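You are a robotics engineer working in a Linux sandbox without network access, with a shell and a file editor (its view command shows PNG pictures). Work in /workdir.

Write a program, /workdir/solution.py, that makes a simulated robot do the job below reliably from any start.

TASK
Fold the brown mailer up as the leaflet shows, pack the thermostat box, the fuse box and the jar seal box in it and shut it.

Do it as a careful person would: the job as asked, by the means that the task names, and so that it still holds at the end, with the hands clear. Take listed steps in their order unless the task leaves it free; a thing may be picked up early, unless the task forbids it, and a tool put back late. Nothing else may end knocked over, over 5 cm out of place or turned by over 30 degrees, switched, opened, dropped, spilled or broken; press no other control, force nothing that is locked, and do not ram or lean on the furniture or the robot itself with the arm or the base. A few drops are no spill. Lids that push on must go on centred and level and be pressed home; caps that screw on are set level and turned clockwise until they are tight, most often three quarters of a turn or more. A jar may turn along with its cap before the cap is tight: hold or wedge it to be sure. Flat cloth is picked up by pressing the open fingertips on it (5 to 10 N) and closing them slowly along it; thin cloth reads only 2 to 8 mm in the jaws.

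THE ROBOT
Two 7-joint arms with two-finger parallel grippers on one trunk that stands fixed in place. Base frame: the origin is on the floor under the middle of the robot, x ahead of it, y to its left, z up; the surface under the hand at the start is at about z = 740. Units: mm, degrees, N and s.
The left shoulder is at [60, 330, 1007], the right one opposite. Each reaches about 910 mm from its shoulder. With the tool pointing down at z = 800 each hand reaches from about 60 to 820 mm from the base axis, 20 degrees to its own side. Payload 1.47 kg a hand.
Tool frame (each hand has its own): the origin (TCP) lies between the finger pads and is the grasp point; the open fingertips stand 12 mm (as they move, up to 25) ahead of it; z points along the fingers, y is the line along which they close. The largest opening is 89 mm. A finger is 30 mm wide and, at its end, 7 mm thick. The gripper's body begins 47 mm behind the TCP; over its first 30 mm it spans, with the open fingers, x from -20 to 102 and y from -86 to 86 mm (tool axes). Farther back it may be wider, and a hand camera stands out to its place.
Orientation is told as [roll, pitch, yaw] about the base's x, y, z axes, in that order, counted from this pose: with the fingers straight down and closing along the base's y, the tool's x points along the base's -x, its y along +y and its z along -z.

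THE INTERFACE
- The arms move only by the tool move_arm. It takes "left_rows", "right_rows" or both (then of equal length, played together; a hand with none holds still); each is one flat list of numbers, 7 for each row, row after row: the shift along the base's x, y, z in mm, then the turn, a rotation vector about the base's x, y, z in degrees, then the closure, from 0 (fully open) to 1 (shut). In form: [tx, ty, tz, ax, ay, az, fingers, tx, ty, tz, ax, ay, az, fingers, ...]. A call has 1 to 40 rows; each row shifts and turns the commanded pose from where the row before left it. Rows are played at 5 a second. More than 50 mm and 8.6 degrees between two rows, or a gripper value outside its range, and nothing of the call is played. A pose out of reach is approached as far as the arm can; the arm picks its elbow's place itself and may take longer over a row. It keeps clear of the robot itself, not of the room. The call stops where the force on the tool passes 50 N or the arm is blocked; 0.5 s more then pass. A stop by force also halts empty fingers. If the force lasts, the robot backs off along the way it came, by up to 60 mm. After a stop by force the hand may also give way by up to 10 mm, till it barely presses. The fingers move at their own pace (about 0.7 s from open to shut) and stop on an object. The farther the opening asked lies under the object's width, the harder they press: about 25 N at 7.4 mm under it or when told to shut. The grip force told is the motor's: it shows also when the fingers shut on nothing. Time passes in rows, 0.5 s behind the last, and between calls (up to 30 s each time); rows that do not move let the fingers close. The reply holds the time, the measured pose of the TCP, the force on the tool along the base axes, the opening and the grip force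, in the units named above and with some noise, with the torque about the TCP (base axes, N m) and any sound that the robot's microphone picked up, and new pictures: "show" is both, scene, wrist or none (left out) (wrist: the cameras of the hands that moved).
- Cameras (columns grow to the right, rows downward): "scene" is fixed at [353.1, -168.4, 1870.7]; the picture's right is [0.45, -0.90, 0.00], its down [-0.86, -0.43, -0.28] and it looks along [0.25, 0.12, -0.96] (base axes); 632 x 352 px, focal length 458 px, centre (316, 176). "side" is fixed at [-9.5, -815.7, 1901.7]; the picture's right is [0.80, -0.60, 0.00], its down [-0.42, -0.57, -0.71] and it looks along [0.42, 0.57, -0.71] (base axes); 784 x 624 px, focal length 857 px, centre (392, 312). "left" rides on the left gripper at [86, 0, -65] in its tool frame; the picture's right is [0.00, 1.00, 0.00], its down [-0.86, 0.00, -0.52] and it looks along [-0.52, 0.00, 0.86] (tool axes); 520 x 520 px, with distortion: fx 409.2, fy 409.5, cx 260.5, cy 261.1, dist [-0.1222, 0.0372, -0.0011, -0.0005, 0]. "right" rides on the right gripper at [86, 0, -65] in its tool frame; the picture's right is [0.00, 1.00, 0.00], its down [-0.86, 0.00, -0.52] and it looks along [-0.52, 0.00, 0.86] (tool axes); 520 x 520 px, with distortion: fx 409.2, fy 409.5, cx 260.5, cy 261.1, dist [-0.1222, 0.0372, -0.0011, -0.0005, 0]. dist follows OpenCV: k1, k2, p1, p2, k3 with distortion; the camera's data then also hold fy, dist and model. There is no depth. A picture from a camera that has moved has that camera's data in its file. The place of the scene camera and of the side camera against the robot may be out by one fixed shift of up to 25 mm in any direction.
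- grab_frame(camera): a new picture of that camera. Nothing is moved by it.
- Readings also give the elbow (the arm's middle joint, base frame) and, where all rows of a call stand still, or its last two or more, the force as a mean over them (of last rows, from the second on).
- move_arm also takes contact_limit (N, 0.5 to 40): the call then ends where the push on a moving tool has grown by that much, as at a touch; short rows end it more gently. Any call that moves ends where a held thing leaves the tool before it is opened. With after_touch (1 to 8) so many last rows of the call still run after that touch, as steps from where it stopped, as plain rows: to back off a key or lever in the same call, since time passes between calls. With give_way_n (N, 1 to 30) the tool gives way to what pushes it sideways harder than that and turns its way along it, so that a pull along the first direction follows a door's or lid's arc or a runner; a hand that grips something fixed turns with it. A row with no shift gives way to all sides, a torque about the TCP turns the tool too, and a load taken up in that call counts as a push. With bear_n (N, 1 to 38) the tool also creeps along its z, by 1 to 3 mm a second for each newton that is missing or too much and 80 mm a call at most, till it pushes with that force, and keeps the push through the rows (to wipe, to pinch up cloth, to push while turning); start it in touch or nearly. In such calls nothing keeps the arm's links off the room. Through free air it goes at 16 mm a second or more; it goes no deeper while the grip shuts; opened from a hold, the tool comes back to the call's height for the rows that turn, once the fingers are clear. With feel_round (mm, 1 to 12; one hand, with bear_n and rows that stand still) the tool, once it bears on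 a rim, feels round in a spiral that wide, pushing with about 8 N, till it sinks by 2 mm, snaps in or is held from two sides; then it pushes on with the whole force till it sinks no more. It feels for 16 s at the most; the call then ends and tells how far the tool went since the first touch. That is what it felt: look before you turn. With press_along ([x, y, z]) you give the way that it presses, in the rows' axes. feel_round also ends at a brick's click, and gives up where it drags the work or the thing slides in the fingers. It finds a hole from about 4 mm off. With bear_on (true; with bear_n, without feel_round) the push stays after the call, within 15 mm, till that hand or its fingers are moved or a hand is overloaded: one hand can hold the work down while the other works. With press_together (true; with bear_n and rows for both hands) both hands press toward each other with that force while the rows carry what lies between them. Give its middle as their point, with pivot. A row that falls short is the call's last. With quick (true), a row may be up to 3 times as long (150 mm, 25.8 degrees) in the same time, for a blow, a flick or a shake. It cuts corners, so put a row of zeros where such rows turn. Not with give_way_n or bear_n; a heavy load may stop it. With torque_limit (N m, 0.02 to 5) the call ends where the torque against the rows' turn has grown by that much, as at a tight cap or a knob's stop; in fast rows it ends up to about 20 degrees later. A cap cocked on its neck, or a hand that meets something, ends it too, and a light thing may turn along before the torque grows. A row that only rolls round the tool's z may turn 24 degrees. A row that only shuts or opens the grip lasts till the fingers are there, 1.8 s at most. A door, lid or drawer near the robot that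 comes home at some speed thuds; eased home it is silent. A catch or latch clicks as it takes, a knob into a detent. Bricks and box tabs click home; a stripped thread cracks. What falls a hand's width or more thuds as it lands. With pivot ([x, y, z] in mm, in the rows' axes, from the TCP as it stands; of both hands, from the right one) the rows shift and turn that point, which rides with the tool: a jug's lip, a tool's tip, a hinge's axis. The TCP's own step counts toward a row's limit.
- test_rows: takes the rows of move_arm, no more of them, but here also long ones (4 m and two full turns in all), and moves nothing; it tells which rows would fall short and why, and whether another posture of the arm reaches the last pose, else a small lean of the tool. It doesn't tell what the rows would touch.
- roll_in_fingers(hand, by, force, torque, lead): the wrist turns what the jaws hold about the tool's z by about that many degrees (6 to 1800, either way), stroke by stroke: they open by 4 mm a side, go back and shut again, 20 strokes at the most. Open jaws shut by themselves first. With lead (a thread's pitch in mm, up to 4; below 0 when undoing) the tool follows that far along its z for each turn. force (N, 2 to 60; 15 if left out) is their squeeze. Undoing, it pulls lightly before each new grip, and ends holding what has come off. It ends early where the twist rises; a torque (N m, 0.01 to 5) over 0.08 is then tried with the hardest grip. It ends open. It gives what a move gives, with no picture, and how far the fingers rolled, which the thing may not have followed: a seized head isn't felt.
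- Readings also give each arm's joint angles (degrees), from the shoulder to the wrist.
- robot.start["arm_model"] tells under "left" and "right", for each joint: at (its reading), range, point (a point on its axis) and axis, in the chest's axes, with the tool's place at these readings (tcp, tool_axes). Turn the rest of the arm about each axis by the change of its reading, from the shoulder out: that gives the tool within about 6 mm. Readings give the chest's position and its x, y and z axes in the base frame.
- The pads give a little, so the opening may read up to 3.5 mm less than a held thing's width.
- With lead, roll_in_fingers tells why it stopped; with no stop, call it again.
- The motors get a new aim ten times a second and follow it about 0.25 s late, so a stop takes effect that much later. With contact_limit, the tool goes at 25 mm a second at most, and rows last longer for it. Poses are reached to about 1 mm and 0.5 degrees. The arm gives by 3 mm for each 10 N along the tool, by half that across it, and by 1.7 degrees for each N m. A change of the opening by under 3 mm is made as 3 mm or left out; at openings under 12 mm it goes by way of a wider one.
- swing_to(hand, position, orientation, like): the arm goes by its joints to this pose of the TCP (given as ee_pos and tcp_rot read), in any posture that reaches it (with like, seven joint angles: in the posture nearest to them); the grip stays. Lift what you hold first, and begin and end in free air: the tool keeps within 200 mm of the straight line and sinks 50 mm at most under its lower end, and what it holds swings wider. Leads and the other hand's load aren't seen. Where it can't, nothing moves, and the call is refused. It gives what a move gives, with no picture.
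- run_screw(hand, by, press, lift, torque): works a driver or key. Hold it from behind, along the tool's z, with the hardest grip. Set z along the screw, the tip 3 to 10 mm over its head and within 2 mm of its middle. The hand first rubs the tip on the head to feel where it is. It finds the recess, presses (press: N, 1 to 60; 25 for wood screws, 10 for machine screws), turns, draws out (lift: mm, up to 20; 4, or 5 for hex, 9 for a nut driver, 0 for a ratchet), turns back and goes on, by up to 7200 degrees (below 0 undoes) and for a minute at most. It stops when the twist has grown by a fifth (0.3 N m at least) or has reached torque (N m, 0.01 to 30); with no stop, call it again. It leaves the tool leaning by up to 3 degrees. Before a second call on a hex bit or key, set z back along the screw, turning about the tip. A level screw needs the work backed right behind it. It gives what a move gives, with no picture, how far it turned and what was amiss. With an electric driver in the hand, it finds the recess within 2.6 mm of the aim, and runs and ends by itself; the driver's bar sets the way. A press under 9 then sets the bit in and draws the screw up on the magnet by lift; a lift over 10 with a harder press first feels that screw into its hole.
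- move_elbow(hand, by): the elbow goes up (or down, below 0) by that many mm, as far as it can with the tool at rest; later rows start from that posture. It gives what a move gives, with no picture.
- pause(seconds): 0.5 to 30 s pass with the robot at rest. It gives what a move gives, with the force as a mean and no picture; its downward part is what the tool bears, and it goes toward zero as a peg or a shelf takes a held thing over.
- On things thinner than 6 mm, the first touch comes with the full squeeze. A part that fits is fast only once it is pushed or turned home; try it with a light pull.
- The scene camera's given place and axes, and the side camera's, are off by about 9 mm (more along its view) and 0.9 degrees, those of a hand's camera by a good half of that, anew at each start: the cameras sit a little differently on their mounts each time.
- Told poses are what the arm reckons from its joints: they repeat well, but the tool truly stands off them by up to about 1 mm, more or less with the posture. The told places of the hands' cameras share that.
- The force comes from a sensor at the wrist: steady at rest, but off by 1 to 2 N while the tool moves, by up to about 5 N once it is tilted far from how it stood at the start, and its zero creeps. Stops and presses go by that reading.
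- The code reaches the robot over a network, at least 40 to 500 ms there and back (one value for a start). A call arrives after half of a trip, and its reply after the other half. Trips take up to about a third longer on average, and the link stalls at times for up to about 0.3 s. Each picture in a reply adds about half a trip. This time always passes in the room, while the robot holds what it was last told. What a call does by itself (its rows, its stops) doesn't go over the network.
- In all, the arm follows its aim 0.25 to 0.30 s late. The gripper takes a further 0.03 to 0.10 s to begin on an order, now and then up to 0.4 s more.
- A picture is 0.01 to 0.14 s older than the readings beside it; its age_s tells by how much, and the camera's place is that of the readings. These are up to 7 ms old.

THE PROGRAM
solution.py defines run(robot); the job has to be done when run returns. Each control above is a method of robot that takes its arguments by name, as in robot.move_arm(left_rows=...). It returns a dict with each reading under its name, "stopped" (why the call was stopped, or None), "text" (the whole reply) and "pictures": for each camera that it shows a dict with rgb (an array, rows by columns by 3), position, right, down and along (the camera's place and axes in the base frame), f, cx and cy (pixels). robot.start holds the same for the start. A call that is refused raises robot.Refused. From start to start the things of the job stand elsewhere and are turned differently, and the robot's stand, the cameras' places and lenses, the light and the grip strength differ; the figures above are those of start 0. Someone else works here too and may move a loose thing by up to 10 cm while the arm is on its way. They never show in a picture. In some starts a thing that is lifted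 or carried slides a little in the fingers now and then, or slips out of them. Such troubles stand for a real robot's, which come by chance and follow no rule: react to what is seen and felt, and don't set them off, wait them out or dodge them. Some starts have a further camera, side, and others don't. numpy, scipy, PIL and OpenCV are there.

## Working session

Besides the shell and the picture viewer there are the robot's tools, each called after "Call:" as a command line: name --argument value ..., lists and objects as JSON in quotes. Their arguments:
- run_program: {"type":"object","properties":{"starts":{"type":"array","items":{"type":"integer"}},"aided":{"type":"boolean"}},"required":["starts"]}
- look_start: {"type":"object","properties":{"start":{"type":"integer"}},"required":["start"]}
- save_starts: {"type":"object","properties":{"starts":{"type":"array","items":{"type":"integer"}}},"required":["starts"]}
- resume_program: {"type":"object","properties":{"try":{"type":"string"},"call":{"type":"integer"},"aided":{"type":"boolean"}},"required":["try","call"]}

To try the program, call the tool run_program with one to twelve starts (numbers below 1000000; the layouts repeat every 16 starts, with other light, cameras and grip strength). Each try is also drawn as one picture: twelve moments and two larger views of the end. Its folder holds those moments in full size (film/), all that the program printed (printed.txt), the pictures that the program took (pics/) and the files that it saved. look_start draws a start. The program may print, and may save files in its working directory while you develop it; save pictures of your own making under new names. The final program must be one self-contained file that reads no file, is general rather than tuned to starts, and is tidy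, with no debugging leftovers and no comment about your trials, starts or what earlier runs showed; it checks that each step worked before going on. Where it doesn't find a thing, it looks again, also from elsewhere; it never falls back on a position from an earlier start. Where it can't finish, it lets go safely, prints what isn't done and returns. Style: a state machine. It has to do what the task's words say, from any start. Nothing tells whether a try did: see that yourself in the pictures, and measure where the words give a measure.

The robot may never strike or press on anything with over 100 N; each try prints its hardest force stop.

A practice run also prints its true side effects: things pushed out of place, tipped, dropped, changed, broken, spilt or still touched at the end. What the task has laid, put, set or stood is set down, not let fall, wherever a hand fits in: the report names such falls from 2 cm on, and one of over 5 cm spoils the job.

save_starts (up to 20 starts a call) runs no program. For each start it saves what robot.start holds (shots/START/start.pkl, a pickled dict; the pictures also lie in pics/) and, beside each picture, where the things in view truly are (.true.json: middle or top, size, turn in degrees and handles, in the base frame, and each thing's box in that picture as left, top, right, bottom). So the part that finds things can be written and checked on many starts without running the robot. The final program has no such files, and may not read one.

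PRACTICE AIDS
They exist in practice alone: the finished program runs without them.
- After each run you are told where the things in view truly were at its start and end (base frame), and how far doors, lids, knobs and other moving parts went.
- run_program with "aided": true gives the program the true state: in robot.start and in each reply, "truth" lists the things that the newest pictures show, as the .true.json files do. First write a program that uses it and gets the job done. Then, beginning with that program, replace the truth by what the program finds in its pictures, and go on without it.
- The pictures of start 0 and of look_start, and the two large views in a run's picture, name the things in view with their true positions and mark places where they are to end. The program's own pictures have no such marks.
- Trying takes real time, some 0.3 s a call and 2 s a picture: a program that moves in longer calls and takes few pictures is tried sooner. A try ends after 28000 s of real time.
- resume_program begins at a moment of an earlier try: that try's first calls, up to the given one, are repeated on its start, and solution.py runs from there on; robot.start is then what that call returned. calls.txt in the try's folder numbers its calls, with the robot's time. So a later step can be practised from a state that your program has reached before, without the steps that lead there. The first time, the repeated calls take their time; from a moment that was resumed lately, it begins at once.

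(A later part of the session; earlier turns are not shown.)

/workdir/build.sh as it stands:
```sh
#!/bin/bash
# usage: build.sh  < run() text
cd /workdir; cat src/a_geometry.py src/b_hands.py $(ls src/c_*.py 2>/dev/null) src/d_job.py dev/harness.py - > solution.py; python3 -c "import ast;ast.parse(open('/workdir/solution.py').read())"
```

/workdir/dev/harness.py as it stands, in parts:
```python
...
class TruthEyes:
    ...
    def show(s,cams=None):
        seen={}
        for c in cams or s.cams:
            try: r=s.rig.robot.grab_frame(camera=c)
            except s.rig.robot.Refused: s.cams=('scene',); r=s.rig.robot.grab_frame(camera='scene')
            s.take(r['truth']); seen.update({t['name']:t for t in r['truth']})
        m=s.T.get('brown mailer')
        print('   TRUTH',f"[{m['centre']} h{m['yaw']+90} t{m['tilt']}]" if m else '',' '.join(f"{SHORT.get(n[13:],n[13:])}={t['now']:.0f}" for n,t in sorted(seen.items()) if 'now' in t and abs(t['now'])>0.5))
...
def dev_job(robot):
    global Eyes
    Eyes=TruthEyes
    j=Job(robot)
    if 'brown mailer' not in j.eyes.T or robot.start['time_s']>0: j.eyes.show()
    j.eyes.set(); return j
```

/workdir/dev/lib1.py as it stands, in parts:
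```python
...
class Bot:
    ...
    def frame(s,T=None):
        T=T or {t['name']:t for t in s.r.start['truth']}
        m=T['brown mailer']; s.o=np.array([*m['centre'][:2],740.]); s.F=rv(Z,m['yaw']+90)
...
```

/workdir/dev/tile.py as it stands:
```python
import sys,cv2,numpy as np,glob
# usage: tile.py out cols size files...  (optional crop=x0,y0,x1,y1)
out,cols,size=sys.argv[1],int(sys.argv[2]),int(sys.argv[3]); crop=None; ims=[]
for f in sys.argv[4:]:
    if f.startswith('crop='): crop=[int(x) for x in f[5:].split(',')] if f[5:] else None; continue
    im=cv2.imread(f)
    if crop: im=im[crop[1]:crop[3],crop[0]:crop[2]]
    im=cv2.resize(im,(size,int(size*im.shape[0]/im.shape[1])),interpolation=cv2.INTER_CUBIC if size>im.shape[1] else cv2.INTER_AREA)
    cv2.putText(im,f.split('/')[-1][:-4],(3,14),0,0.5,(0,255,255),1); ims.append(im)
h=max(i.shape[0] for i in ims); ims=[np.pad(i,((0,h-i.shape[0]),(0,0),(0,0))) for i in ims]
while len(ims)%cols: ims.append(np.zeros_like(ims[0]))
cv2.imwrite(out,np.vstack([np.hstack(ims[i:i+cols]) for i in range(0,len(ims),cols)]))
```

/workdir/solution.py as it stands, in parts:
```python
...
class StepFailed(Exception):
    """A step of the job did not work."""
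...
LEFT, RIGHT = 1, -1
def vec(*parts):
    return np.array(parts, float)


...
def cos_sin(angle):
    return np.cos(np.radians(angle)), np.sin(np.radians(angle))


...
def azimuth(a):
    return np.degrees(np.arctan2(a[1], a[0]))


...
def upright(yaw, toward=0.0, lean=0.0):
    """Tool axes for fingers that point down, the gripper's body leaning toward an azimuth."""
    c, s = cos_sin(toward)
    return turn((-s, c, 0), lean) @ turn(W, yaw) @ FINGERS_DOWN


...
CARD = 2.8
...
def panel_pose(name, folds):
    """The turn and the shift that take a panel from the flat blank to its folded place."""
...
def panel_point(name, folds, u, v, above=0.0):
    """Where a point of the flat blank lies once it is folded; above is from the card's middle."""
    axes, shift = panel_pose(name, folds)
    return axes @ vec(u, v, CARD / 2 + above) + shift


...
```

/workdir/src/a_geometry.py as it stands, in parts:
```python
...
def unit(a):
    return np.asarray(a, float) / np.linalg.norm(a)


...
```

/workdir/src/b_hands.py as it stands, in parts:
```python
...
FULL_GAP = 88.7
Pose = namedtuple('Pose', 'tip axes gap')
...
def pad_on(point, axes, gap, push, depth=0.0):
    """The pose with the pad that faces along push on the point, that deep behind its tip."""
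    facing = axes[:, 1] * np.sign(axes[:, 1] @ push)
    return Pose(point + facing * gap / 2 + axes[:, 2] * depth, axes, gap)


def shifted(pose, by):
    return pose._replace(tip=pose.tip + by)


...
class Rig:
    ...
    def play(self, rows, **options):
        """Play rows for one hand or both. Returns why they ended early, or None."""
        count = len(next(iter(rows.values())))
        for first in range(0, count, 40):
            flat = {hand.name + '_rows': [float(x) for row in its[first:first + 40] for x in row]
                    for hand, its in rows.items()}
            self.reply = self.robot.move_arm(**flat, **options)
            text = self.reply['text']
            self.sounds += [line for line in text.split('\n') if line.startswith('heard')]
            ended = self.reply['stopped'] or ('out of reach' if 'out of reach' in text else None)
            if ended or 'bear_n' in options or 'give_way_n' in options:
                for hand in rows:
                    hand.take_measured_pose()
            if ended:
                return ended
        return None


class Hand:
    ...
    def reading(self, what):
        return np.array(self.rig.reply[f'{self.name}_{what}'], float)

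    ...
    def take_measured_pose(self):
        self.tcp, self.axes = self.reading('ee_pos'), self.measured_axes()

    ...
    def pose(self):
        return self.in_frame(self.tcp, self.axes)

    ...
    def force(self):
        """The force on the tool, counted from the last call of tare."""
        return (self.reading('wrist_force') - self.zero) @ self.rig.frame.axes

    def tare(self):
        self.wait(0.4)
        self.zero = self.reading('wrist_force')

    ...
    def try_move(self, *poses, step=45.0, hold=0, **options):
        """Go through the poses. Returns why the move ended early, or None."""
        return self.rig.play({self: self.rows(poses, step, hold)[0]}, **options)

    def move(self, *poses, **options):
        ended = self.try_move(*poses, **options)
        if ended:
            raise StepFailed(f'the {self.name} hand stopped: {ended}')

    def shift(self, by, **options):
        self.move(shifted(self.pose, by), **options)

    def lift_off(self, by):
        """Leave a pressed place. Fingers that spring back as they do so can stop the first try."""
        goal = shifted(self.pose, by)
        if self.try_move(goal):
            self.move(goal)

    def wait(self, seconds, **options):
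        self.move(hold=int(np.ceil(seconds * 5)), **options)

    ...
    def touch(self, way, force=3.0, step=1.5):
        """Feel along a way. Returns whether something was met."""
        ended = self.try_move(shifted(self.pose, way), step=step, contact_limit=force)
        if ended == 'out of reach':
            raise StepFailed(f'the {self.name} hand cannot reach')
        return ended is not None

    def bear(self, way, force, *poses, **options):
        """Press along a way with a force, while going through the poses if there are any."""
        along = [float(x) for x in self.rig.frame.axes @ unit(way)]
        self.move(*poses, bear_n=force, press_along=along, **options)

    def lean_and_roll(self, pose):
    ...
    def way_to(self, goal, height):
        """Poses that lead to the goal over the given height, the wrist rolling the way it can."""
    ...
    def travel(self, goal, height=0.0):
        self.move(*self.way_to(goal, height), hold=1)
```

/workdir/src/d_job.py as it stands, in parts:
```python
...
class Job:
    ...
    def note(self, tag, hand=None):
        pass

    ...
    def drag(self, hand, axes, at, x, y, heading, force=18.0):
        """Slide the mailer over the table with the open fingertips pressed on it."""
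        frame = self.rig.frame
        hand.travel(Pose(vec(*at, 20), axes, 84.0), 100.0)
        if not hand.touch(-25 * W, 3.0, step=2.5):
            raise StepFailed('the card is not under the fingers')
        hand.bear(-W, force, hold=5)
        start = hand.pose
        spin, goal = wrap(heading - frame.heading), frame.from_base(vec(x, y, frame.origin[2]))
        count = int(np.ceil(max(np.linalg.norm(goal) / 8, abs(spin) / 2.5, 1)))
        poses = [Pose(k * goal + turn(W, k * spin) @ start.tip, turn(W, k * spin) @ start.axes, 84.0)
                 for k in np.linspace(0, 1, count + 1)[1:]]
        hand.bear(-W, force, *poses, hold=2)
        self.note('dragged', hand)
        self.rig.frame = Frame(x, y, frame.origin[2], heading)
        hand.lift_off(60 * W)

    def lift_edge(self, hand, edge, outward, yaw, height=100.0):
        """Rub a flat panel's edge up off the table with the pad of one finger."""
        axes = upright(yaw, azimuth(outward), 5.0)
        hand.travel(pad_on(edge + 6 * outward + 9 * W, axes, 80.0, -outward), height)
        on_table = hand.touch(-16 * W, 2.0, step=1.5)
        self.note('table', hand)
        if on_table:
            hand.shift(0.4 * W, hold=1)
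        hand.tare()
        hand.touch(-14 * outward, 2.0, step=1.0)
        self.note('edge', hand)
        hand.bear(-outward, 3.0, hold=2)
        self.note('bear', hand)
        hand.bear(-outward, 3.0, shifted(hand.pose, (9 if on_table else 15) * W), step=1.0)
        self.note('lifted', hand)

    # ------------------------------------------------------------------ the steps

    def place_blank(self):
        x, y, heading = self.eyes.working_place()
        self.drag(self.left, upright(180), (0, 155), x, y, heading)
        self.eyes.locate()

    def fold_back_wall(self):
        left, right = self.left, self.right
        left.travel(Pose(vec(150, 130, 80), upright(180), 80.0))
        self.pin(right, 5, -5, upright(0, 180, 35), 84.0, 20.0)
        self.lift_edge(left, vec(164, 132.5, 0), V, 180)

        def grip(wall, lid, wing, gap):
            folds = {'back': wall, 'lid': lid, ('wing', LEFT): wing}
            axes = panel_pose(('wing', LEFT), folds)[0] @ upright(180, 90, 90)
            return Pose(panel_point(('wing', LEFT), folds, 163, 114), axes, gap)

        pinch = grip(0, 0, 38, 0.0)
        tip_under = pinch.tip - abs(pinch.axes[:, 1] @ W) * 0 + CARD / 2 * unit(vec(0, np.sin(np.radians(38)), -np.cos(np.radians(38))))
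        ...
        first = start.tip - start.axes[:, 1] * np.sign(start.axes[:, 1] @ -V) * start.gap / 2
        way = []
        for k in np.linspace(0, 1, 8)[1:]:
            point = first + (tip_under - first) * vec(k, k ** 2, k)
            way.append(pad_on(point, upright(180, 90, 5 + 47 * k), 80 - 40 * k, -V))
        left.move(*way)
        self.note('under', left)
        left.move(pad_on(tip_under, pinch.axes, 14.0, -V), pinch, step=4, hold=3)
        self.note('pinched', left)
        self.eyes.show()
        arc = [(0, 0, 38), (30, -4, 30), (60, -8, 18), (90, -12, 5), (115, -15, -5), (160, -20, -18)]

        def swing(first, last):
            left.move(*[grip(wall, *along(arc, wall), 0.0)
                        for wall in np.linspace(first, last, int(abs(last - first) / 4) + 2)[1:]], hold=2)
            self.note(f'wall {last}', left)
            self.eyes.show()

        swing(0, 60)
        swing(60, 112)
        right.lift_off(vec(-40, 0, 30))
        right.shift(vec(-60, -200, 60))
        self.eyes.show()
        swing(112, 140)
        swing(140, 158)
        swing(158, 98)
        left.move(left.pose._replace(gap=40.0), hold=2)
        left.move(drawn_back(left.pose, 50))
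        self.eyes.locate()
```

View /workdir/v/a.png

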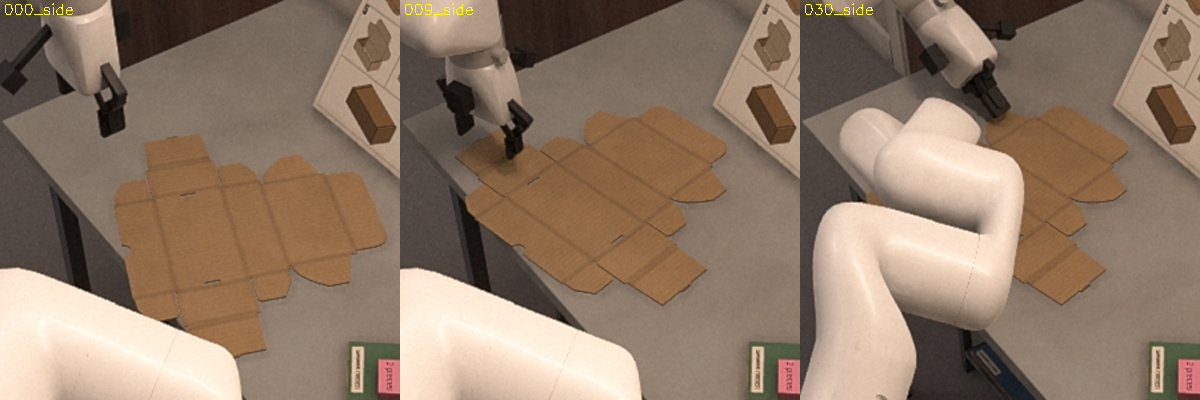

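```bash
cd /workdir
python3 - <<'EOF'
p='src/d_job.py'; s=open(p).read()
s=s.replace("axes, 84.0), 100.0)","axes, FULL_GAP), 100.0)").replace("start.axes, 84.0)","start.axes, FULL_GAP)").replace("upright(0, 180, 35), 84.0, 20.0)","upright(0, 180, 35), FULL_GAP, 20.0)")
a=s.index('    def lift_edge(');b=s.index('    # ------------------------------------------------------------------ the steps')
s=s[:a]+'''    def lift_edge(self, hand, edge, outward, yaw, radius, angle, lean):
        """Rub a flat panel's edge up off the table with the pad of one finger.

        The edge rises on an arc of the given radius to the angle, while the tool takes on the lean.
        """
        toward, gap = azimuth(outward), 80.0
        hand.travel(pad_on(edge + 6 * outward + 9 * W, upright(yaw, toward, 5), gap, -outward), 80)
        if hand.touch(-16 * W, 2.0):
            hand.shift(0.3 * W, hold=1)
        self.note('table', hand)
        hand.tare()
        if not hand.touch(-14 * outward, 2.0, step=1.0):
            raise StepFailed('the edge was not felt')
        hand.bear(-outward, 3.0, hold=2)
        self.note('bear', hand)
        start = pad_tip(hand.pose, -outward)
        poses = []
        for a in np.linspace(0, angle, int(np.radians(angle) * radius / 1.2) + 1)[1:]:
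            c, s = cos_sin(a)
            tilt = np.interp(radius * s, [6, radius * cos_sin(angle)[1]], [5, lean])
            point = start + radius * (s * W - (1 - c) * outward)
            poses.append(pad_on(point, upright(yaw, toward, tilt), gap, -outward))
        hand.bear(-outward, 3.0, *poses)
        self.note('lifted', hand)

'''+s[b:]
a=s.index('        self.lift_edge(left');b=s.index("        self.note('pinched'")
s=s[:a]+'''        self.lift_edge(left, vec(164, 132.5, 0), V, 180, 51.5, 35, 30)
        self.eyes.show(('left',))

        def grip(wall, lid, wing, gap):
            folds = {'back': wall, 'lid': lid, ('wing', LEFT): wing}
            axes = panel_pose(('wing', LEFT), folds)[0] @ upright(180, 90, 90)
            return Pose(panel_point(('wing', LEFT), folds, 163, 112), axes, gap)

        pinch = grip(0, 0, 42, 0.0)
        under = panel_point(('wing', LEFT), {('wing', LEFT): 42}, 163, 112, -CARD / 2)
        left.move(pad_on(vec(163, 113, 28), upright(180, 90, 42), 80.0, -V),
                  pad_on(under, pinch.axes, 80.0, -V), step=4)
        self.note('under', left)
        left.move(pad_on(under, pinch.axes, 14.0, -V), pinch, step=4, hold=3)
'''+s[b:]
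s=s.replace("arc = [(0, 0, 38),","arc = [(0, 0, 42),")
s=s.replace("""        right.lift_off(vec(-40, 0, 30))
        right.shift(vec(-60, -200, 60))""","""        right.lift_off(10 * W)
        right.move(shifted(right.pose, vec(-50, 0, 20)), shifted(right.pose, vec(-100, -200, 80)))""")
open(p,'w').write(s)
p='src/b_hands.py'; s=open(p).read()
s=s.replace('''def shifted(''','''def pad_tip(pose, push):
    """The tip of the pad that faces along push."""
    return pose.tip - pose.axes[:, 1] * np.sign(pose.axes[:, 1] @ push) * pose.gap / 2


def shifted(''')
open(p,'w').write(s)
EOF
./build.sh <<'EOF'
WORK=(560,210,20)
def run(robot):
    j=dev_job(robot); j.place_blank(); j.fold_back_wall()
EOF
```

```text
(no output)
```

Call:
run_program --starts '[0]' --aided true

```text
start 0: the program ran to its end; ended at 87 s after 38 calls; force stops 0; side effects: none; picture: runs/014_start0/film.png
truly, at the start (base frame, mm): brown mailer middle [551.0, 137.0, 741.0], turned -112.0 degrees; thermostat box middle [724.0, -325.0, 758.0], turned -130.0 degrees; brown mailer inside top [555.0, 135.0, 743.0], turned -112.0 degrees; fuse box middle [663.0, -273.0, 758.0], turned -130.0 degrees; jar seal box middle [602.0, -222.0, 758.0], turned -130.0 degrees; brown mailer front wall middle [480.0, 166.0, 741.0], turned to 0.0 degrees (shut 90.0, open 0.0); brown mailer right front ear middle [438.0, 63.0, 741.0], turned to -0.0 degrees (shut 90.0, open 0.0); brown mailer left front ear middle [523.0, 268.0, 741.0], turned to -0.0 degrees (shut 90.0, open 0.0); brown mailer right outer wall middle [505.0, 23.0, 741.0], turned to -0.0 degrees (shut 90.0, open 0.0); brown mailer right wall top middle [493.0, -7.0, 741.0], turned to -0.0 degrees (shut 90.0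, open 0.0); brown mailer left outer wall middle [598.0, 250.0, 741.0], turned to -0.0 degrees (shut 90.0, open 0.0); brown mailer back wall middle [624.0, 107.0, 741.0], turned to -0.0 degrees (shut 90.0, open 0.0); brown mailer right inner wall middle [481.0, -36.0, 741.0], turned to -0.0 degrees (shut 90.0, open 0.0); brown mailer left wall top middle [610.0, 280.0, 741.0], turned to -0.0 degrees (shut 90.0, open 0.0); brown mailer right back ear middle [580.0, 5.0, 741.0], turned to 0.0 degrees (shut 90.0, open 0.0); brown mailer left back ear middle [664.0, 210.0, 741.0], turned to 0.0 degrees (shut 90.0, open 0.0)
truly, at the end (base frame, mm): brown mailer middle [552.0, 198.0, 742.0], turned -76.0 degrees; thermostat box middle [724.0, -325.0, 758.0], turned -130.0 degrees; brown mailer inside top [556.0, 199.0, 743.0], turned -76.0 degrees; fuse box middle [663.0, -273.0, 758.0], turned -130.0 degrees; jar seal box middle [602.0, -222.0, 758.0], turned -130.0 degrees; brown mailer left inner wall middle [507.0, 379.0, 742.0], turned to -0.0 degrees (shut 90.0, open 0.0); brown mailer left wall top middle [515.0, 349.0, 742.0], turned to 0.0 degrees (shut 90.0, open 0.0); brown mailer right front ear middle [505.0, 72.0, 742.0], turned to 0.0 degrees (shut 90.0, open 0.0); brown mailer right inner wall middle [598.0, 18.0, 742.0], turned to -0.0 degrees (shut 90.0, open 0.0); brown mailer left back ear middle [600.0, 325.0, 742.0], turned to 0.0 degrees (shut 90.0, open 0.0); brown mailer left outer wall middle [523.0, 317.0, 742.0], turned to 0.0 degrees (shut 90.0, open 0.0); brown mailer right wall top middle [590.0, 48.0, 742.0], turned to 0.0 degrees (shut 90.0, open 0.0); brown mailer right outer wall middle [582.0, 79.0, 742.0], turned to 0.0 degrees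 (shut 90.0, open 0.0); brown mailer left lid wing middle [677.0, 336.0, 742.0], turned to 0.0 degrees (shut 90.0, open 0.0); brown mailer left front ear middle [451.0, 288.0, 742.0], turned to 0.0 degrees (shut 90.0, open 0.0); brown mailer right back ear middle [654.0, 109.0, 742.0], turned to 0.0 degrees (shut 90.0, open 0.0)
truly, parts that move: brown mailer front wall turns from 90 (shut) to 0 (open) degrees: 0 at the start, 0 to 0 on the way, 0 at the end; brown mailer right front ear turns from 90 (shut) to 0 (open) degrees: -0 at the start, -0 to -0 on the way, 0 at the end; brown mailer left front ear turns from 90 (shut) to 0 (open) degrees: -0 at the start, -0 to -0 on the way, 0 at the end; brown mailer right outer wall turns from 90 (shut) to 0 (open) degrees: -0 at the start, -0 to 0.1 on the way, 0 at the end; brown mailer right wall top turns from 90 (shut) to 0 (open) degrees: -0 at the start, -0 to -0 on the way, 0 at the end; brown mailer left outer wall turns from 90 (shut) to 0 (open) degrees: -0 at the start, -0 to -0 on the way, 0 at the end; brown mailer back wall turns from 90 (shut) to 0 (open) degrees: -0 at the start, -0 to -0 on the way, 0 at the end; brown mailer right inner wall turns from 90 (shut) to 0 (open) degrees: -0 at the start, -0 to -0 on the way, -0 at the end
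dragged t=15 l tip [-113.5  188.5    2. ] F [ 6.3 -0.1 18.3] gap 90.4 
   TRUTH [[559.0, 200.0, 742.0] h13.0 t0] 
pin t=37 r tip [ 7.3 -4.7 12. ] F [-4.7 -2.6 19.5] gap 89.3 
table t=41 l tip [155.8 103.9   3.7] F [ 1.1 -0.8  1.3] gap 80.2 
bear t=45 l tip [155.8 100.4   3.5] F [-1.   1.1  0.2] gap 80.2 
lifted t=51 l tip [155.1  50.   51. ] F [-0.  -1.  -1.3] gap 79.4 
   TRUTH [[561.0, 202.0, 741.0] h14.0 t0] 
under t=55 l tip [163.6  77.7  49.9] F [ 0.5 -1.  -0.9] gap 79.4 
pinched t=58 l tip [163.7 104.1  22. ] F [ 0.3 -1.1 -1.3] gap 0.0 
   TRUTH [[561.0, 202.0, 741.0] h14.0 t0] 
wall 60 t=63 l tip [105.6 110.4 101.3] F [ 1.1 -1.8 -0.8] gap 0.0 
   TRUTH [[561.0, 202.0, 741.0] h14.0 t0] 
wall 112 t=68 l tip [ 22.8 112.4 110.1] F [ 1.5 -1.4 -0.5] gap 0.0 
   TRUTH [[561.0, 202.0, 741.0] h14.0 t0] 
   TRUTH [[552.0, 198.0, 742.0] h14.0 t0] 
wall 140 t=76 l tip [-19.  111.6  88.5] F [ 1.3 -1.7 -0.9] gap 0.0 
   TRUTH [[552.0, 198.0, 742.0] h14.0 t0] 
wall 158 t=78 l tip [-39.3 111.   66. ] F [ 1.2 -1.5 -1. ] gap 0.0 
   TRUTH [[552.0, 198.0, 742.0] h14.0 t0] 
wall 98 t=83 l tip [ 46.  112.5 113.4] F [ 1.6 -1.7 -0.6] gap 0.0 
   TRUTH [[552.0, 198.0, 742.0] h14.0 t0] 
   TRUTH [[552.0, 198.0, 742.0] h14.0 t0]
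```

```bash
cd /workdir; python3 - <<'EOF'
p='src/b_hands.py'; s=open(p).read()
s=s.replace("if ended or 'bear_n' in options or 'give_way_n' in options:\n                for hand in rows:\n                    hand.take_measured_pose()\n            if ended:\n                return ended",
"if ended:\n                for hand in rows:\n                    hand.take_measured_pose()\n                return ended")
s=s.replace('''        along = [float(x) for x in self.rig.frame.axes @ unit(way)]
        self.move(*poses, bear_n=force, press_along=along, **options)
''','''        way = self.rig.frame.axes @ unit(way)
        self.move(*poses, bear_n=force, press_along=[float(x) for x in way], **options)
        give = force * (0.15 + 0.15 * (way @ self.axes[:, 2]) ** 2)
        self.tcp = self.tcp + way * (way @ (self.reading('ee_pos') - self.tcp) + give)
''')
s=s.replace('''        if self.try_move(goal):
            self.move(goal)
''','''        if self.try_move(goal, hold=1):
            self.move(goal, hold=1)
        self.take_measured_pose()
''')
s=s.replace('''        self.move(*self.way_to(goal, height), hold=1)
''','''        """Go to a pose in free air, and make up for what is left between it and the hand."""
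        self.move(*self.way_to(goal, height), hold=2)
        self.take_measured_pose()
        if np.linalg.norm(self.pose.tip - goal.tip) > 1.0:
            print('travel error', self.pose.tip - goal.tip)
            self.move(goal, hold=1)
''')
open(p,'w').write(s)
p='src/d_job.py'; s=open(p).read()
s=s.replace("right.lift_off(10 * W)","right.lift_off(16 * W)")
s=s.replace("        self.note('lifted', hand)\n","        self.note('lifted', hand)\n        if hand.force @ outward < 1.0:\n            raise StepFailed('the edge slipped off the finger')\n")
open(p,'w').write(s)
EOF
./build.sh <<'EOF'
WORK=(560,210,20)
def run(robot):
    j=dev_job(robot); j.place_blank(); j.fold_back_wall()
EOF
```

```text
(no output)
```

Call:
run_program --starts '[0]' --aided true

```text
start 0: the program crashed; ended at 55 s after 19 calls; force stops 0; side effects: parcel is still touched; picture: runs/015_start0/film.png
truly, at the start (base frame, mm): brown mailer middle [551.0, 137.0, 741.0], turned -112.0 degrees; thermostat box middle [724.0, -325.0, 758.0], turned -130.0 degrees; brown mailer inside top [555.0, 135.0, 743.0], turned -112.0 degrees; fuse box middle [663.0, -273.0, 758.0], turned -130.0 degrees; jar seal box middle [602.0, -222.0, 758.0], turned -130.0 degrees; brown mailer front wall middle [480.0, 166.0, 741.0], turned to 0.0 degrees (shut 90.0, open 0.0); brown mailer right front ear middle [438.0, 63.0, 741.0], turned to -0.0 degrees (shut 90.0, open 0.0); brown mailer left front ear middle [523.0, 268.0, 741.0], turned to -0.0 degrees (shut 90.0, open 0.0); brown mailer right outer wall middle [505.0, 23.0, 741.0], turned to -0.0 degrees (shut 90.0, open 0.0); brown mailer right wall top middle [493.0, -7.0, 741.0], turned to -0.0 degrees (shut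 90.0, open 0.0); brown mailer left outer wall middle [598.0, 250.0, 741.0], turned to -0.0 degrees (shut 90.0, open 0.0); brown mailer back wall middle [624.0, 107.0, 741.0], turned to -0.0 degrees (shut 90.0, open 0.0); brown mailer right inner wall middle [481.0, -36.0, 741.0], turned to -0.0 degrees (shut 90.0, open 0.0); brown mailer left wall top middle [610.0, 280.0, 741.0], turned to -0.0 degrees (shut 90.0, open 0.0); brown mailer right back ear middle [580.0, 5.0, 741.0], turned to 0.0 degrees (shut 90.0, open 0.0); brown mailer left back ear middle [664.0, 210.0, 741.0], turned to 0.0 degrees (shut 90.0, open 0.0)
truly, at the end (base frame, mm): brown mailer middle [563.0, 200.0, 741.0], turned -76.0 degrees; thermostat box middle [724.0, -325.0, 758.0], turned -130.0 degrees; brown mailer inside top [567.0, 201.0, 743.0], turned -76.0 degrees; fuse box middle [663.0, -273.0, 758.0], turned -130.0 degrees; jar seal box middle [602.0, -222.0, 758.0], turned -130.0 degrees; brown mailer lid middle [713.0, 238.0, 742.0], turned to -0.0 degrees (shut 90.0, open 0.0); brown mailer front wall middle [488.0, 181.0, 742.0], turned to 0.0 degrees (shut 90.0, open 0.0); brown mailer back wall middle [639.0, 219.0, 742.0], turned to 0.0 degrees (shut 90.0, open 0.0); brown mailer left lid wing middle [688.0, 337.0, 742.0], turned to -0.0 degrees (shut 90.0, open 0.0); brown mailer tuck flap middle [783.0, 255.0, 741.0], turned to 0.0 degrees (shut 90.0, open 0.0); brown mailer right outer wall middle [593.0, 81.0, 742.0], turned to 0.1 degrees (shut 90.0, open 0.0); brown mailer left back ear middle [610.0, 327.0, 742.0], turned to 0.0 degrees (shut 90.0, open 0.0); brown mailer left outer wall middle [533.0, 319.0, 742.0], turned to 0.0 degrees (shut 90.0, open 0.0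); brown mailer right front ear middle [516.0, 74.0, 742.0], turned to 0.0 degrees (shut 90.0, open 0.0); brown mailer right back ear middle [664.0, 111.0, 742.0], turned to 0.0 degrees (shut 90.0, open 0.0); brown mailer left front ear middle [462.0, 290.0, 742.0], turned to 0.0 degrees (shut 90.0, open 0.0)
truly, parts that move: brown mailer front wall turns from 90 (shut) to 0 (open) degrees: 0 at the start, 0 to 0 on the way, 0 at the end; brown mailer right front ear turns from 90 (shut) to 0 (open) degrees: -0 at the start, -0 to -0 on the way, 0 at the end; brown mailer left front ear turns from 90 (shut) to 0 (open) degrees: -0 at the start, -0 to -0 on the way, 0 at the end; brown mailer right outer wall turns from 90 (shut) to 0 (open) degrees: -0 at the start, -0 to 0.1 on the way, 0.1 at the end; brown mailer right wall top turns from 90 (shut) to 0 (open) degrees: -0 at the start, -0 to -0 on the way, 0 at the end; brown mailer left outer wall turns from 90 (shut) to 0 (open) degrees: -0 at the start, -0 to -0 on the way, 0 at the end; brown mailer back wall turns from 90 (shut) to 0 (open) degrees: -0 at the start, -0 to -0 on the way, 0 at the end; brown mailer right inner wall turns from 90 (shut) to 0 (open) degrees: -0 at the start, -0 to -0 on the way, 0 at the end
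dragged t=15 l tip [-112.8  187.4    1.9] F [ 6.3  0.3 16.8] gap 90.4 
   TRUTH [[562.0, 198.0, 742.0] h14.0 t0] 
travel error [-1.1  0.3 -0.3]
pin t=38 r tip [ 7.5 -2.7 11.6] F [-4.1 -3.  18.7] gap 89.3 
table t=44 l tip [163.4  98.3   4.7] F [ 0.3 -0.5  0.1] gap 79.4 
bear t=49 l tip [164.2  90.6   6.4] F [0.3 2.2 3.3] gap 80.6 
lifted t=55 l tip [163.8  42.2  51.1] F [ 0.8 -0.5 -0.1] gap 79.4 
Traceback (most recent call last):
  File "solution.py", line 488, in run
    j=dev_job(robot); j.place_blank(); j.fold_back_wall()
                                       ~~~~~~~~~~~~~~~~^^
  File "solution.py", line 410, in fold_back_wall
    self.lift_edge(left, vec(164, 132.5, 0), V, 180, 51.5, 35, 30)
    ~~~~~~~~~~~~~~^^^^^^^^^^^^^^^^^^^^^^^^^^^^^^^^^^^^^^^^^^^^^^^^
  File "solution.py", line 397, in lift_edge
    raise StepFailed('the edge slipped off the finger')
<run_path>.StepFailed: the edge slipped off the finger
```

```bash
cd /workdir; cat runs/015_start0/calls.txt | tr '\n' ';'; ./build.sh <<'EOF'
def run(robot):
    j=dev_job(robot); h=j.left; out=V; edge=vec(164,132.5,0)
    for name,lean,gap,dz,ft,fb in (('V1',5,80,-0.4,1.5,2),('V2',3.2,88,-0.4,1.5,2),('V2b',3.2,88,-0.4,2,4),('V1b',5,80,-0.4,2,4),('V5',3.2,88,0.5,1.5,2),('V6',7,80,-0.4,1.5,2),('V4',0,0,-0.2,2,3),('V4b',-4,0,-0.2,2,3)):
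        print(name,lean,gap,dz,ft,fb)
        off=6 if gap else 12.5
        h.travel(pad_on(edge+off*out+8*W,upright(180,90,lean),gap,-out),15)
        h.tare(); h.touch(-14*W,2.0); h.wait(0.4); print('  table',pad_tip(h.measured,-out),h.force)
        h.shift(dz*W,hold=1); print('  set',pad_tip(h.measured,-out),h.force)
        h.tare(); h.touch(-12*out,ft,step=0.7); print('  edge',pad_tip(h.measured,-out),h.force)
        h.bear(-out,fb,hold=2); print('  bear',pad_tip(h.measured,-out),h.force)
        h.bear(-out,fb,shifted(h.pose,9*W),step=1.0,hold=2); print('  lift',pad_tip(h.measured,-out),h.force)
        h.shift(vec(0,15,10),hold=1); h.take_measured_pose()
    j.eyes.show()
EOF
```

```text
1 6.0 s move_arm;2 8.5 s move_arm;3 10.3 s move_arm;4 14.9 s move_arm;5 16.3 s move_arm;6 16.7 s grab_frame;7 19.4 s move_arm;8 28.2 s move_arm;9 32.8 s move_arm;10 34.1 s move_arm;11 36.5 s move_arm;12 38.3 s move_arm;13 40.3 s move_arm;14 42.8 s move_arm;15 44.0 s move_arm;16 45.2 s move_arm;17 47.9 s move_arm;18 49.2 s move_arm;19 55.2 s move_arm;
```

Call:
resume_program --try "015_start0" --call 12 --aided true

```text
start 0: the program ran to its end; ended at 176 s after 83 calls; force stops 0; side effects: parcel is still touched; picture: runs/016_start0/film.png
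truly, at the start (base frame, mm): brown mailer middle [551.0, 137.0, 741.0], turned -112.0 degrees; thermostat box middle [724.0, -325.0, 758.0], turned -130.0 degrees; brown mailer inside top [555.0, 135.0, 743.0], turned -112.0 degrees; fuse box middle [663.0, -273.0, 758.0], turned -130.0 degrees; jar seal box middle [602.0, -222.0, 758.0], turned -130.0 degrees; brown mailer front wall middle [480.0, 166.0, 741.0], turned to 0.0 degrees (shut 90.0, open 0.0); brown mailer right front ear middle [438.0, 63.0, 741.0], turned to -0.0 degrees (shut 90.0, open 0.0); brown mailer left front ear middle [523.0, 268.0, 741.0], turned to -0.0 degrees (shut 90.0, open 0.0); brown mailer right outer wall middle [505.0, 23.0, 741.0], turned to -0.0 degrees (shut 90.0, open 0.0); brown mailer right wall top middle [493.0, -7.0, 741.0], turned to -0.0 degrees (shut 90.0, open 0.0); brown mailer left outer wall middle [598.0, 250.0, 741.0], turned to -0.0 degrees (shut 90.0, open 0.0); brown mailer back wall middle [624.0, 107.0, 741.0], turned to -0.0 degrees (shut 90.0, open 0.0); brown mailer right inner wall middle [481.0, -36.0, 741.0], turned to -0.0 degrees (shut 90.0, open 0.0); brown mailer left wall top middle [610.0, 280.0, 741.0], turned to -0.0 degrees (shut 90.0, open 0.0); brown mailer right back ear middle [580.0, 5.0, 741.0], turned to 0.0 degrees (shut 90.0, open 0.0); brown mailer left back ear middle [664.0, 210.0, 741.0], turned to 0.0 degrees (shut 90.0, open 0.0)
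truly, at the end (base frame, mm): brown mailer middle [564.0, 201.0, 741.0], turned -76.0 degrees; thermostat box middle [724.0, -325.0, 758.0], turned -130.0 degrees; brown mailer inside top [568.0, 202.0, 743.0], turned -76.0 degrees; fuse box middle [663.0, -273.0, 758.0], turned -130.0 degrees; jar seal box middle [602.0, -222.0, 758.0], turned -130.0 degrees; brown mailer left lid wing middle [690.0, 338.0, 742.0], turned to 0.9 degrees (shut 90.0, open 0.0); brown mailer front wall middle [489.0, 183.0, 742.0], turned to 0.0 degrees (shut 90.0, open 0.0); brown mailer back wall middle [640.0, 220.0, 742.0], turned to 0.2 degrees (shut 90.0, open 0.0); brown mailer left back ear middle [612.0, 327.0, 742.0], turned to 0.0 degrees (shut 90.0, open 0.0); brown mailer right outer wall middle [593.0, 82.0, 742.0], turned to 0.0 degrees (shut 90.0, open 0.0); brown mailer left outer wall middle [535.0, 320.0, 741.0], turned to -0.0 degrees (shut 90.0, open 0.0); brown mailer right front ear middle [516.0, 75.0, 742.0], turned to 0.0 degrees (shut 90.0, open 0.0); brown mailer right back ear middle [665.0, 111.0, 742.0], turned to 0.0 degrees (shut 90.0, open 0.0); brown mailer left front ear middle [463.0, 291.0, 742.0], turned to 0.0 degrees (shut 90.0, open 0.0); brown mailer lid middle [714.0, 238.0, 742.0], turned to -0.0 degrees (shut 90.0, open 0.0); brown mailer right wall top middle [601.0, 51.0, 742.0], turned to -0.0 degrees (shut 90.0, open 0.0)
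truly, parts that move: brown mailer front wall turns from 90 (shut) to 0 (open) degrees: 0 at the start, 0 to 0 on the way, 0 at the end; brown mailer right front ear turns from 90 (shut) to 0 (open) degrees: -0 at the start, -0 to -0 on the way, 0 at the end; brown mailer left front ear turns from 90 (shut) to 0 (open) degrees: -0 at the start, -0 to -0 on the way, 0 at the end; brown mailer right outer wall turns from 90 (shut) to 0 (open) degrees: -0 at the start, -0 to 0.1 on the way, 0 at the end; brown mailer right wall top turns from 90 (shut) to 0 (open) degrees: -0 at the start, -0 to -0 on the way, -0 at the end; brown mailer left outer wall turns from 90 (shut) to 0 (open) degrees: -0 at the start, -0 to -0 on the way, -0 at the end; brown mailer back wall turns from 90 (shut) to 0 (open) degrees: -0 at the start, -0 to 0.4 on the way, 0.2 at the end; brown mailer right inner wall turns from 90 (shut) to 0 (open) degrees: -0 at the start, -0 to -0 on the way, 0 at the end
   TRUTH [[563.0, 200.0, 741.0] h14.0 t0] 
V1 5 80 -0.4 1.5 2
  table [164.7 137.9   1.4] [0.  0.  0.2]
  set [164.4 138.    1.1] [0.5 0.3 0.5]
  edge [164.4 135.5   1.3] [-0.   0.6  0.9]
  bear [164.7 133.5   1. ] [-0.5  0.5  1.2]
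  lift [164.4 121.    9.5] [-0.4 -0.1 -0.9]
V2 3.2 88 -0.4 1.5 2
  table [164.2 138.3   1.3] [ 0.2  0.1 -0.3]
  set [164.7 138.8   0.9] [-0.  -0.2  2.2]
  edge [164.  137.6   1. ] [-0.3 -0.8 -0.8]
  bear [164.7 137.1   0.8] [ 0.1  1.1 -0.7]
  lift [164.2 125.4   9. ] [ 0.5  0.2 -2.2]
V2b 3.2 88 -0.4 2 4
travel error [ 1.   0.6 -0.4]
  table [163.6 137.2   1.4] [ 0.3  0.4 -0.1]
  set [163.4 137.2   1. ] [0.5 0.3 0.2]
  edge [162.8 136.5   1.3] [-0.4 -0.1 -0.3]
  bear [163.8 133.7   0.8] [-0.6  1.2  1.2]
  lift [164.1 128.9  10. ] [ 0.5  3.7 -1. ]
V1b 5 80 -0.4 2 4
  table [163.9 138.5   1.7] [-0.1  0.  -0.1]
  set [163.8 138.4   1.3] [ 0.3 -0.1  0.6]
  edge [164.1 132.8   1. ] [-0.5  0.8  1.1]
  bear [163.7 130.    1.1] [-0.6  2.8 -0.1]
  lift [164.1 128.9   8. ] [ 0.   3.8 -1.2]
V5 3.2 88 0.5 1.5 2
  table [164.6 138.6   1.3] [0.  0.2 0. ]
  set [164.7 138.7   1.3] [-0.   0.2 -0.2]
  edge [164.9 130.1   2. ] [0.3 0.8 0.1]
  bear [164.9 130.1   1. ] [0.2 2.  0.1]
  lift [165.3 124.7  10.6] [-0.4  0.1  0.3]
V6 7 80 -0.4 1.5 2
  table [164.1 138.5   1.8] [-0.2 -0.1  0. ]
  set [164.4 138.5   1.4] [ 0.4 -0.2  0.9]
  edge [163.8 137.    1.5] [-0.4 -0.  -1.1]
  bear [164.6 136.3   1.2] [-0.9  1.   0.2]
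  lift [164.4 123.6  10.2] [-0.6  0.2 -1.4]
V4 0 0 -0.2 2 3
  table [164.5 145.2   0.3] [0.2 0.1 0.7]
  set [164.5 145.2   0.3] [0.6 0.2 1. ]
  edge [164.  144.3   0.3] [-0.3  0.2 -0.8]
  bear [164.7 141.8   0.4] [-0.8  0.6  0.1]
  lift [164.3 123.7   8.8] [-0.6  0.  -1.1]
V4b -4 0 -0.2 2 3
  table [163.9 144.9   0.7] [ 0.4 -0.1  0. ]
  set [163.9 144.9   0.4] [0.8 0.1 0.7]
  edge [163.8 143.1   0.6] [-0.9  0.9  1. ]
  bear [163.7 142.1   0.3] [-0.8  0.9  1.1]
  lift [163.8 125.7   9.4] [-0.6 -0.2 -1.1]
   TRUTH [[564.0, 201.0, 741.0] h14.0 t0] wL=1
```

```bash
cd /workdir; ./build.sh <<'EOF'
def run(robot):
    j=dev_job(robot); h=j.left; out=V; edge=vec(164,132.5,0)
    for lean,gap,dz,fb in ((4,86,-0.4,4),(4,86,-0.8,4),(4,86,-0.4,3),(4,86,-0.4,6),(4,86,0,4),(4,86,0.3,4),(7,80,-0.5,4),(10,70,-0.5,4),(4,86,-0.6,4),(4,86,-0.6,4)):
        h.travel(pad_on(edge+4*out+7*W,upright(180,90,lean),gap,-out),15)
        h.touch(-14*W,3.0); a=pad_tip(h.measured,-out)[2]
        h.shift(dz*W,hold=1); b=h.force[2]
        h.bear(-out,fb,hold=10); c=pad_tip(h.measured,-out)[1:],h.force[1:]
        h.bear(-out,fb,shifted(h.pose,9*W),step=1.0,hold=2); print(lean,gap,dz,fb,'table %.1f F %.1f'%(a,b),'bear',*c,'lift',pad_tip(h.measured,-out)[1:],h.force[1:])
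        h.shift(vec(0,15,10),hold=1); h.take_measured_pose()
    j.eyes.show()
EOF
```

```text
(no output)
```

Call:
resume_program --try "015_start0" --call 12 --aided true

```text
start 0: the program ran to its end; ended at 165 s after 63 calls; force stops 0; side effects: parcel is still touched; picture: runs/017_start0/film.png
truly, at the start (base frame, mm): brown mailer middle [551.0, 137.0, 741.0], turned -112.0 degrees; thermostat box middle [724.0, -325.0, 758.0], turned -130.0 degrees; brown mailer inside top [555.0, 135.0, 743.0], turned -112.0 degrees; fuse box middle [663.0, -273.0, 758.0], turned -130.0 degrees; jar seal box middle [602.0, -222.0, 758.0], turned -130.0 degrees; brown mailer front wall middle [480.0, 166.0, 741.0], turned to 0.0 degrees (shut 90.0, open 0.0); brown mailer right front ear middle [438.0, 63.0, 741.0], turned to -0.0 degrees (shut 90.0, open 0.0); brown mailer left front ear middle [523.0, 268.0, 741.0], turned to -0.0 degrees (shut 90.0, open 0.0); brown mailer right outer wall middle [505.0, 23.0, 741.0], turned to -0.0 degrees (shut 90.0, open 0.0); brown mailer right wall top middle [493.0, -7.0, 741.0], turned to -0.0 degrees (shut 90.0, open 0.0); brown mailer left outer wall middle [598.0, 250.0, 741.0], turned to -0.0 degrees (shut 90.0, open 0.0); brown mailer back wall middle [624.0, 107.0, 741.0], turned to -0.0 degrees (shut 90.0, open 0.0); brown mailer right inner wall middle [481.0, -36.0, 741.0], turned to -0.0 degrees (shut 90.0, open 0.0); brown mailer left wall top middle [610.0, 280.0, 741.0], turned to -0.0 degrees (shut 90.0, open 0.0); brown mailer right back ear middle [580.0, 5.0, 741.0], turned to 0.0 degrees (shut 90.0, open 0.0); brown mailer left back ear middle [664.0, 210.0, 741.0], turned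 to 0.0 degrees (shut 90.0, open 0.0)
truly, at the end (base frame, mm): brown mailer middle [565.0, 201.0, 741.0], turned -77.0 degrees; thermostat box middle [724.0, -325.0, 758.0], turned -130.0 degrees; brown mailer inside top [569.0, 201.0, 743.0], turned -77.0 degrees; fuse box middle [663.0, -273.0, 758.0], turned -130.0 degrees; jar seal box middle [602.0, -222.0, 758.0], turned -130.0 degrees; brown mailer left lid wing middle [693.0, 336.0, 742.0], turned to 0.0 degrees (shut 90.0, open 0.0); brown mailer front wall middle [489.0, 183.0, 742.0], turned to 0.0 degrees (shut 90.0, open 0.0); brown mailer back wall middle [641.0, 218.0, 742.0], turned to 0.2 degrees (shut 90.0, open 0.0); brown mailer left back ear middle [615.0, 326.0, 742.0], turned to 0.0 degrees (shut 90.0, open 0.0); brown mailer lid middle [716.0, 235.0, 742.0], turned to 0.1 degrees (shut 90.0, open 0.0); brown mailer right outer wall middle [593.0, 81.0, 742.0], turned to 0.0 degrees (shut 90.0, open 0.0); brown mailer tuck flap middle [787.0, 251.0, 742.0], turned to -0.0 degrees (shut 90.0, open 0.0); brown mailer left outer wall middle [538.0, 320.0, 742.0], turned to 0.0 degrees (shut 90.0, open 0.0); brown mailer right front ear middle [515.0, 75.0, 742.0], turned to 0.0 degrees (shut 90.0, open 0.0); brown mailer right back ear middle [665.0, 109.0, 742.0], turned to 0.0 degrees (shut 90.0, open 0.0); brown mailer left front ear middle [466.0, 292.0, 742.0], turned to 0.0 degrees (shut 90.0, open 0.0)
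truly, parts that move: brown mailer front wall turns from 90 (shut) to 0 (open) degrees: 0 at the start, 0 to 0 on the way, 0 at the end; brown mailer right front ear turns from 90 (shut) to 0 (open) degrees: -0 at the start, -0 to -0 on the way, 0 at the end; brown mailer left front ear turns from 90 (shut) to 0 (open) degrees: -0 at the start, -0 to -0 on the way, 0 at the end; brown mailer right outer wall turns from 90 (shut) to 0 (open) degrees: -0 at the start, -0 to 0.1 on the way, 0 at the end; brown mailer right wall top turns from 90 (shut) to 0 (open) degrees: -0 at the start, -0 to -0 on the way, 0 at the end; brown mailer left outer wall turns from 90 (shut) to 0 (open) degrees: -0 at the start, -0 to -0 on the way, 0 at the end; brown mailer back wall turns from 90 (shut) to 0 (open) degrees: -0 at the start, -0 to 0.7 on the way, 0.2 at the end; brown mailer right inner wall turns from 90 (shut) to 0 (open) degrees: -0 at the start, -0 to -0 on the way, -0 at the end
   TRUTH [[563.0, 200.0, 741.0] h14.0 t0] 
4 86 -0.4 4 table 1.0 F 0.8 bear [129.7   0.6] [4.  0.3] lift [128.4   9.3] [ 3.9 -0.3]
travel error [0.2 0.7 0.7]
4 86 -0.8 4 table 1.0 F 0.8 bear [129.1   0.6] [3.7 2.3] lift [128.2   8.2] [ 3.7 -0.3]
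4 86 -0.4 3 table 1.0 F 2.6 bear [129.2   0.8] [1.7 2.1] lift [128.6   7.5] [ 3.1 -0.4]
4 86 -0.4 6 table 1.0 F 1.3 bear [128.1   0.4] [5.3 0.7] lift [126.9   9.2] [ 5.3 -0.3]
4 86 0 4 table 1.0 F 1.0 bear [127.9   0.8] [4.1 0. ] lift [127.2   9.1] [ 4.6 -0.2]
4 86 0.3 4 table 0.9 F 0.6 bear [127.7   1.3] [3.9 0. ] lift [126.9   9.4] [ 4.2 -0.2]
7 80 -0.5 4 table 1.6 F 0.7 bear [127.5   0.8] [3.9 0.6] lift [126.6   9.1] [ 4.  -0.4]
10 70 -0.5 4 table 1.3 F 1.4 bear [127.6   1.3] [3.6 2.3] lift [126.9   9.3] [4.1 0. ]
4 86 -0.6 4 table 1.1 F 0.6 bear [127.3   0.7] [3.7 1. ] lift [126.5   8.3] [ 3.8 -0.2]
4 86 -0.6 4 table 1.1 F 0.8 bear [127.5   0.3] [3.1 2.2] lift [126.7   7.7] [ 3.6 -0.5]
   TRUTH [[565.0, 201.0, 741.0] h13.0 t0]
```

```bash
cd /workdir
python3 - <<'EOF'
p='src/d_job.py'; s=open(p).read()
a=s.index("        toward, gap = azimuth(outward), 80.0");b=s.index("        self.note('bear', hand)")
s=s[:a]+'''        toward, gap = azimuth(outward), 86.0
        hand.travel(pad_on(edge + 4 * outward + 8 * W, upright(yaw, toward, 4), gap, -outward), 80)
        hand.tare()
        if hand.touch(-14 * W, 3.0):
            hand.shift(-0.4 * W, hold=1)
        self.note('table', hand)
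        hand.bear(-outward, 4.0, hold=10)
'''+s[b:]
s=s.replace("[5, lean])","[4, lean])").replace("hand.bear(-outward, 3.0, *poses)","hand.bear(-outward, 4.0, *poses)")
s=s.replace("upright(180, 90, 42), 80.0, -V),\n                  pad_on(under, pinch.axes, 80.0, -V)","upright(180, 90, 42), 86.0, -V),\n                  pad_on(under, pinch.axes, 86.0, -V)")
open(p,'w').write(s)
EOF
./build.sh <<'EOF'
def run(robot):
    j=dev_job(robot); j.pin=lambda *a,**k:None; j.fold_back_wall()
EOF
```

```text
(no output)
```

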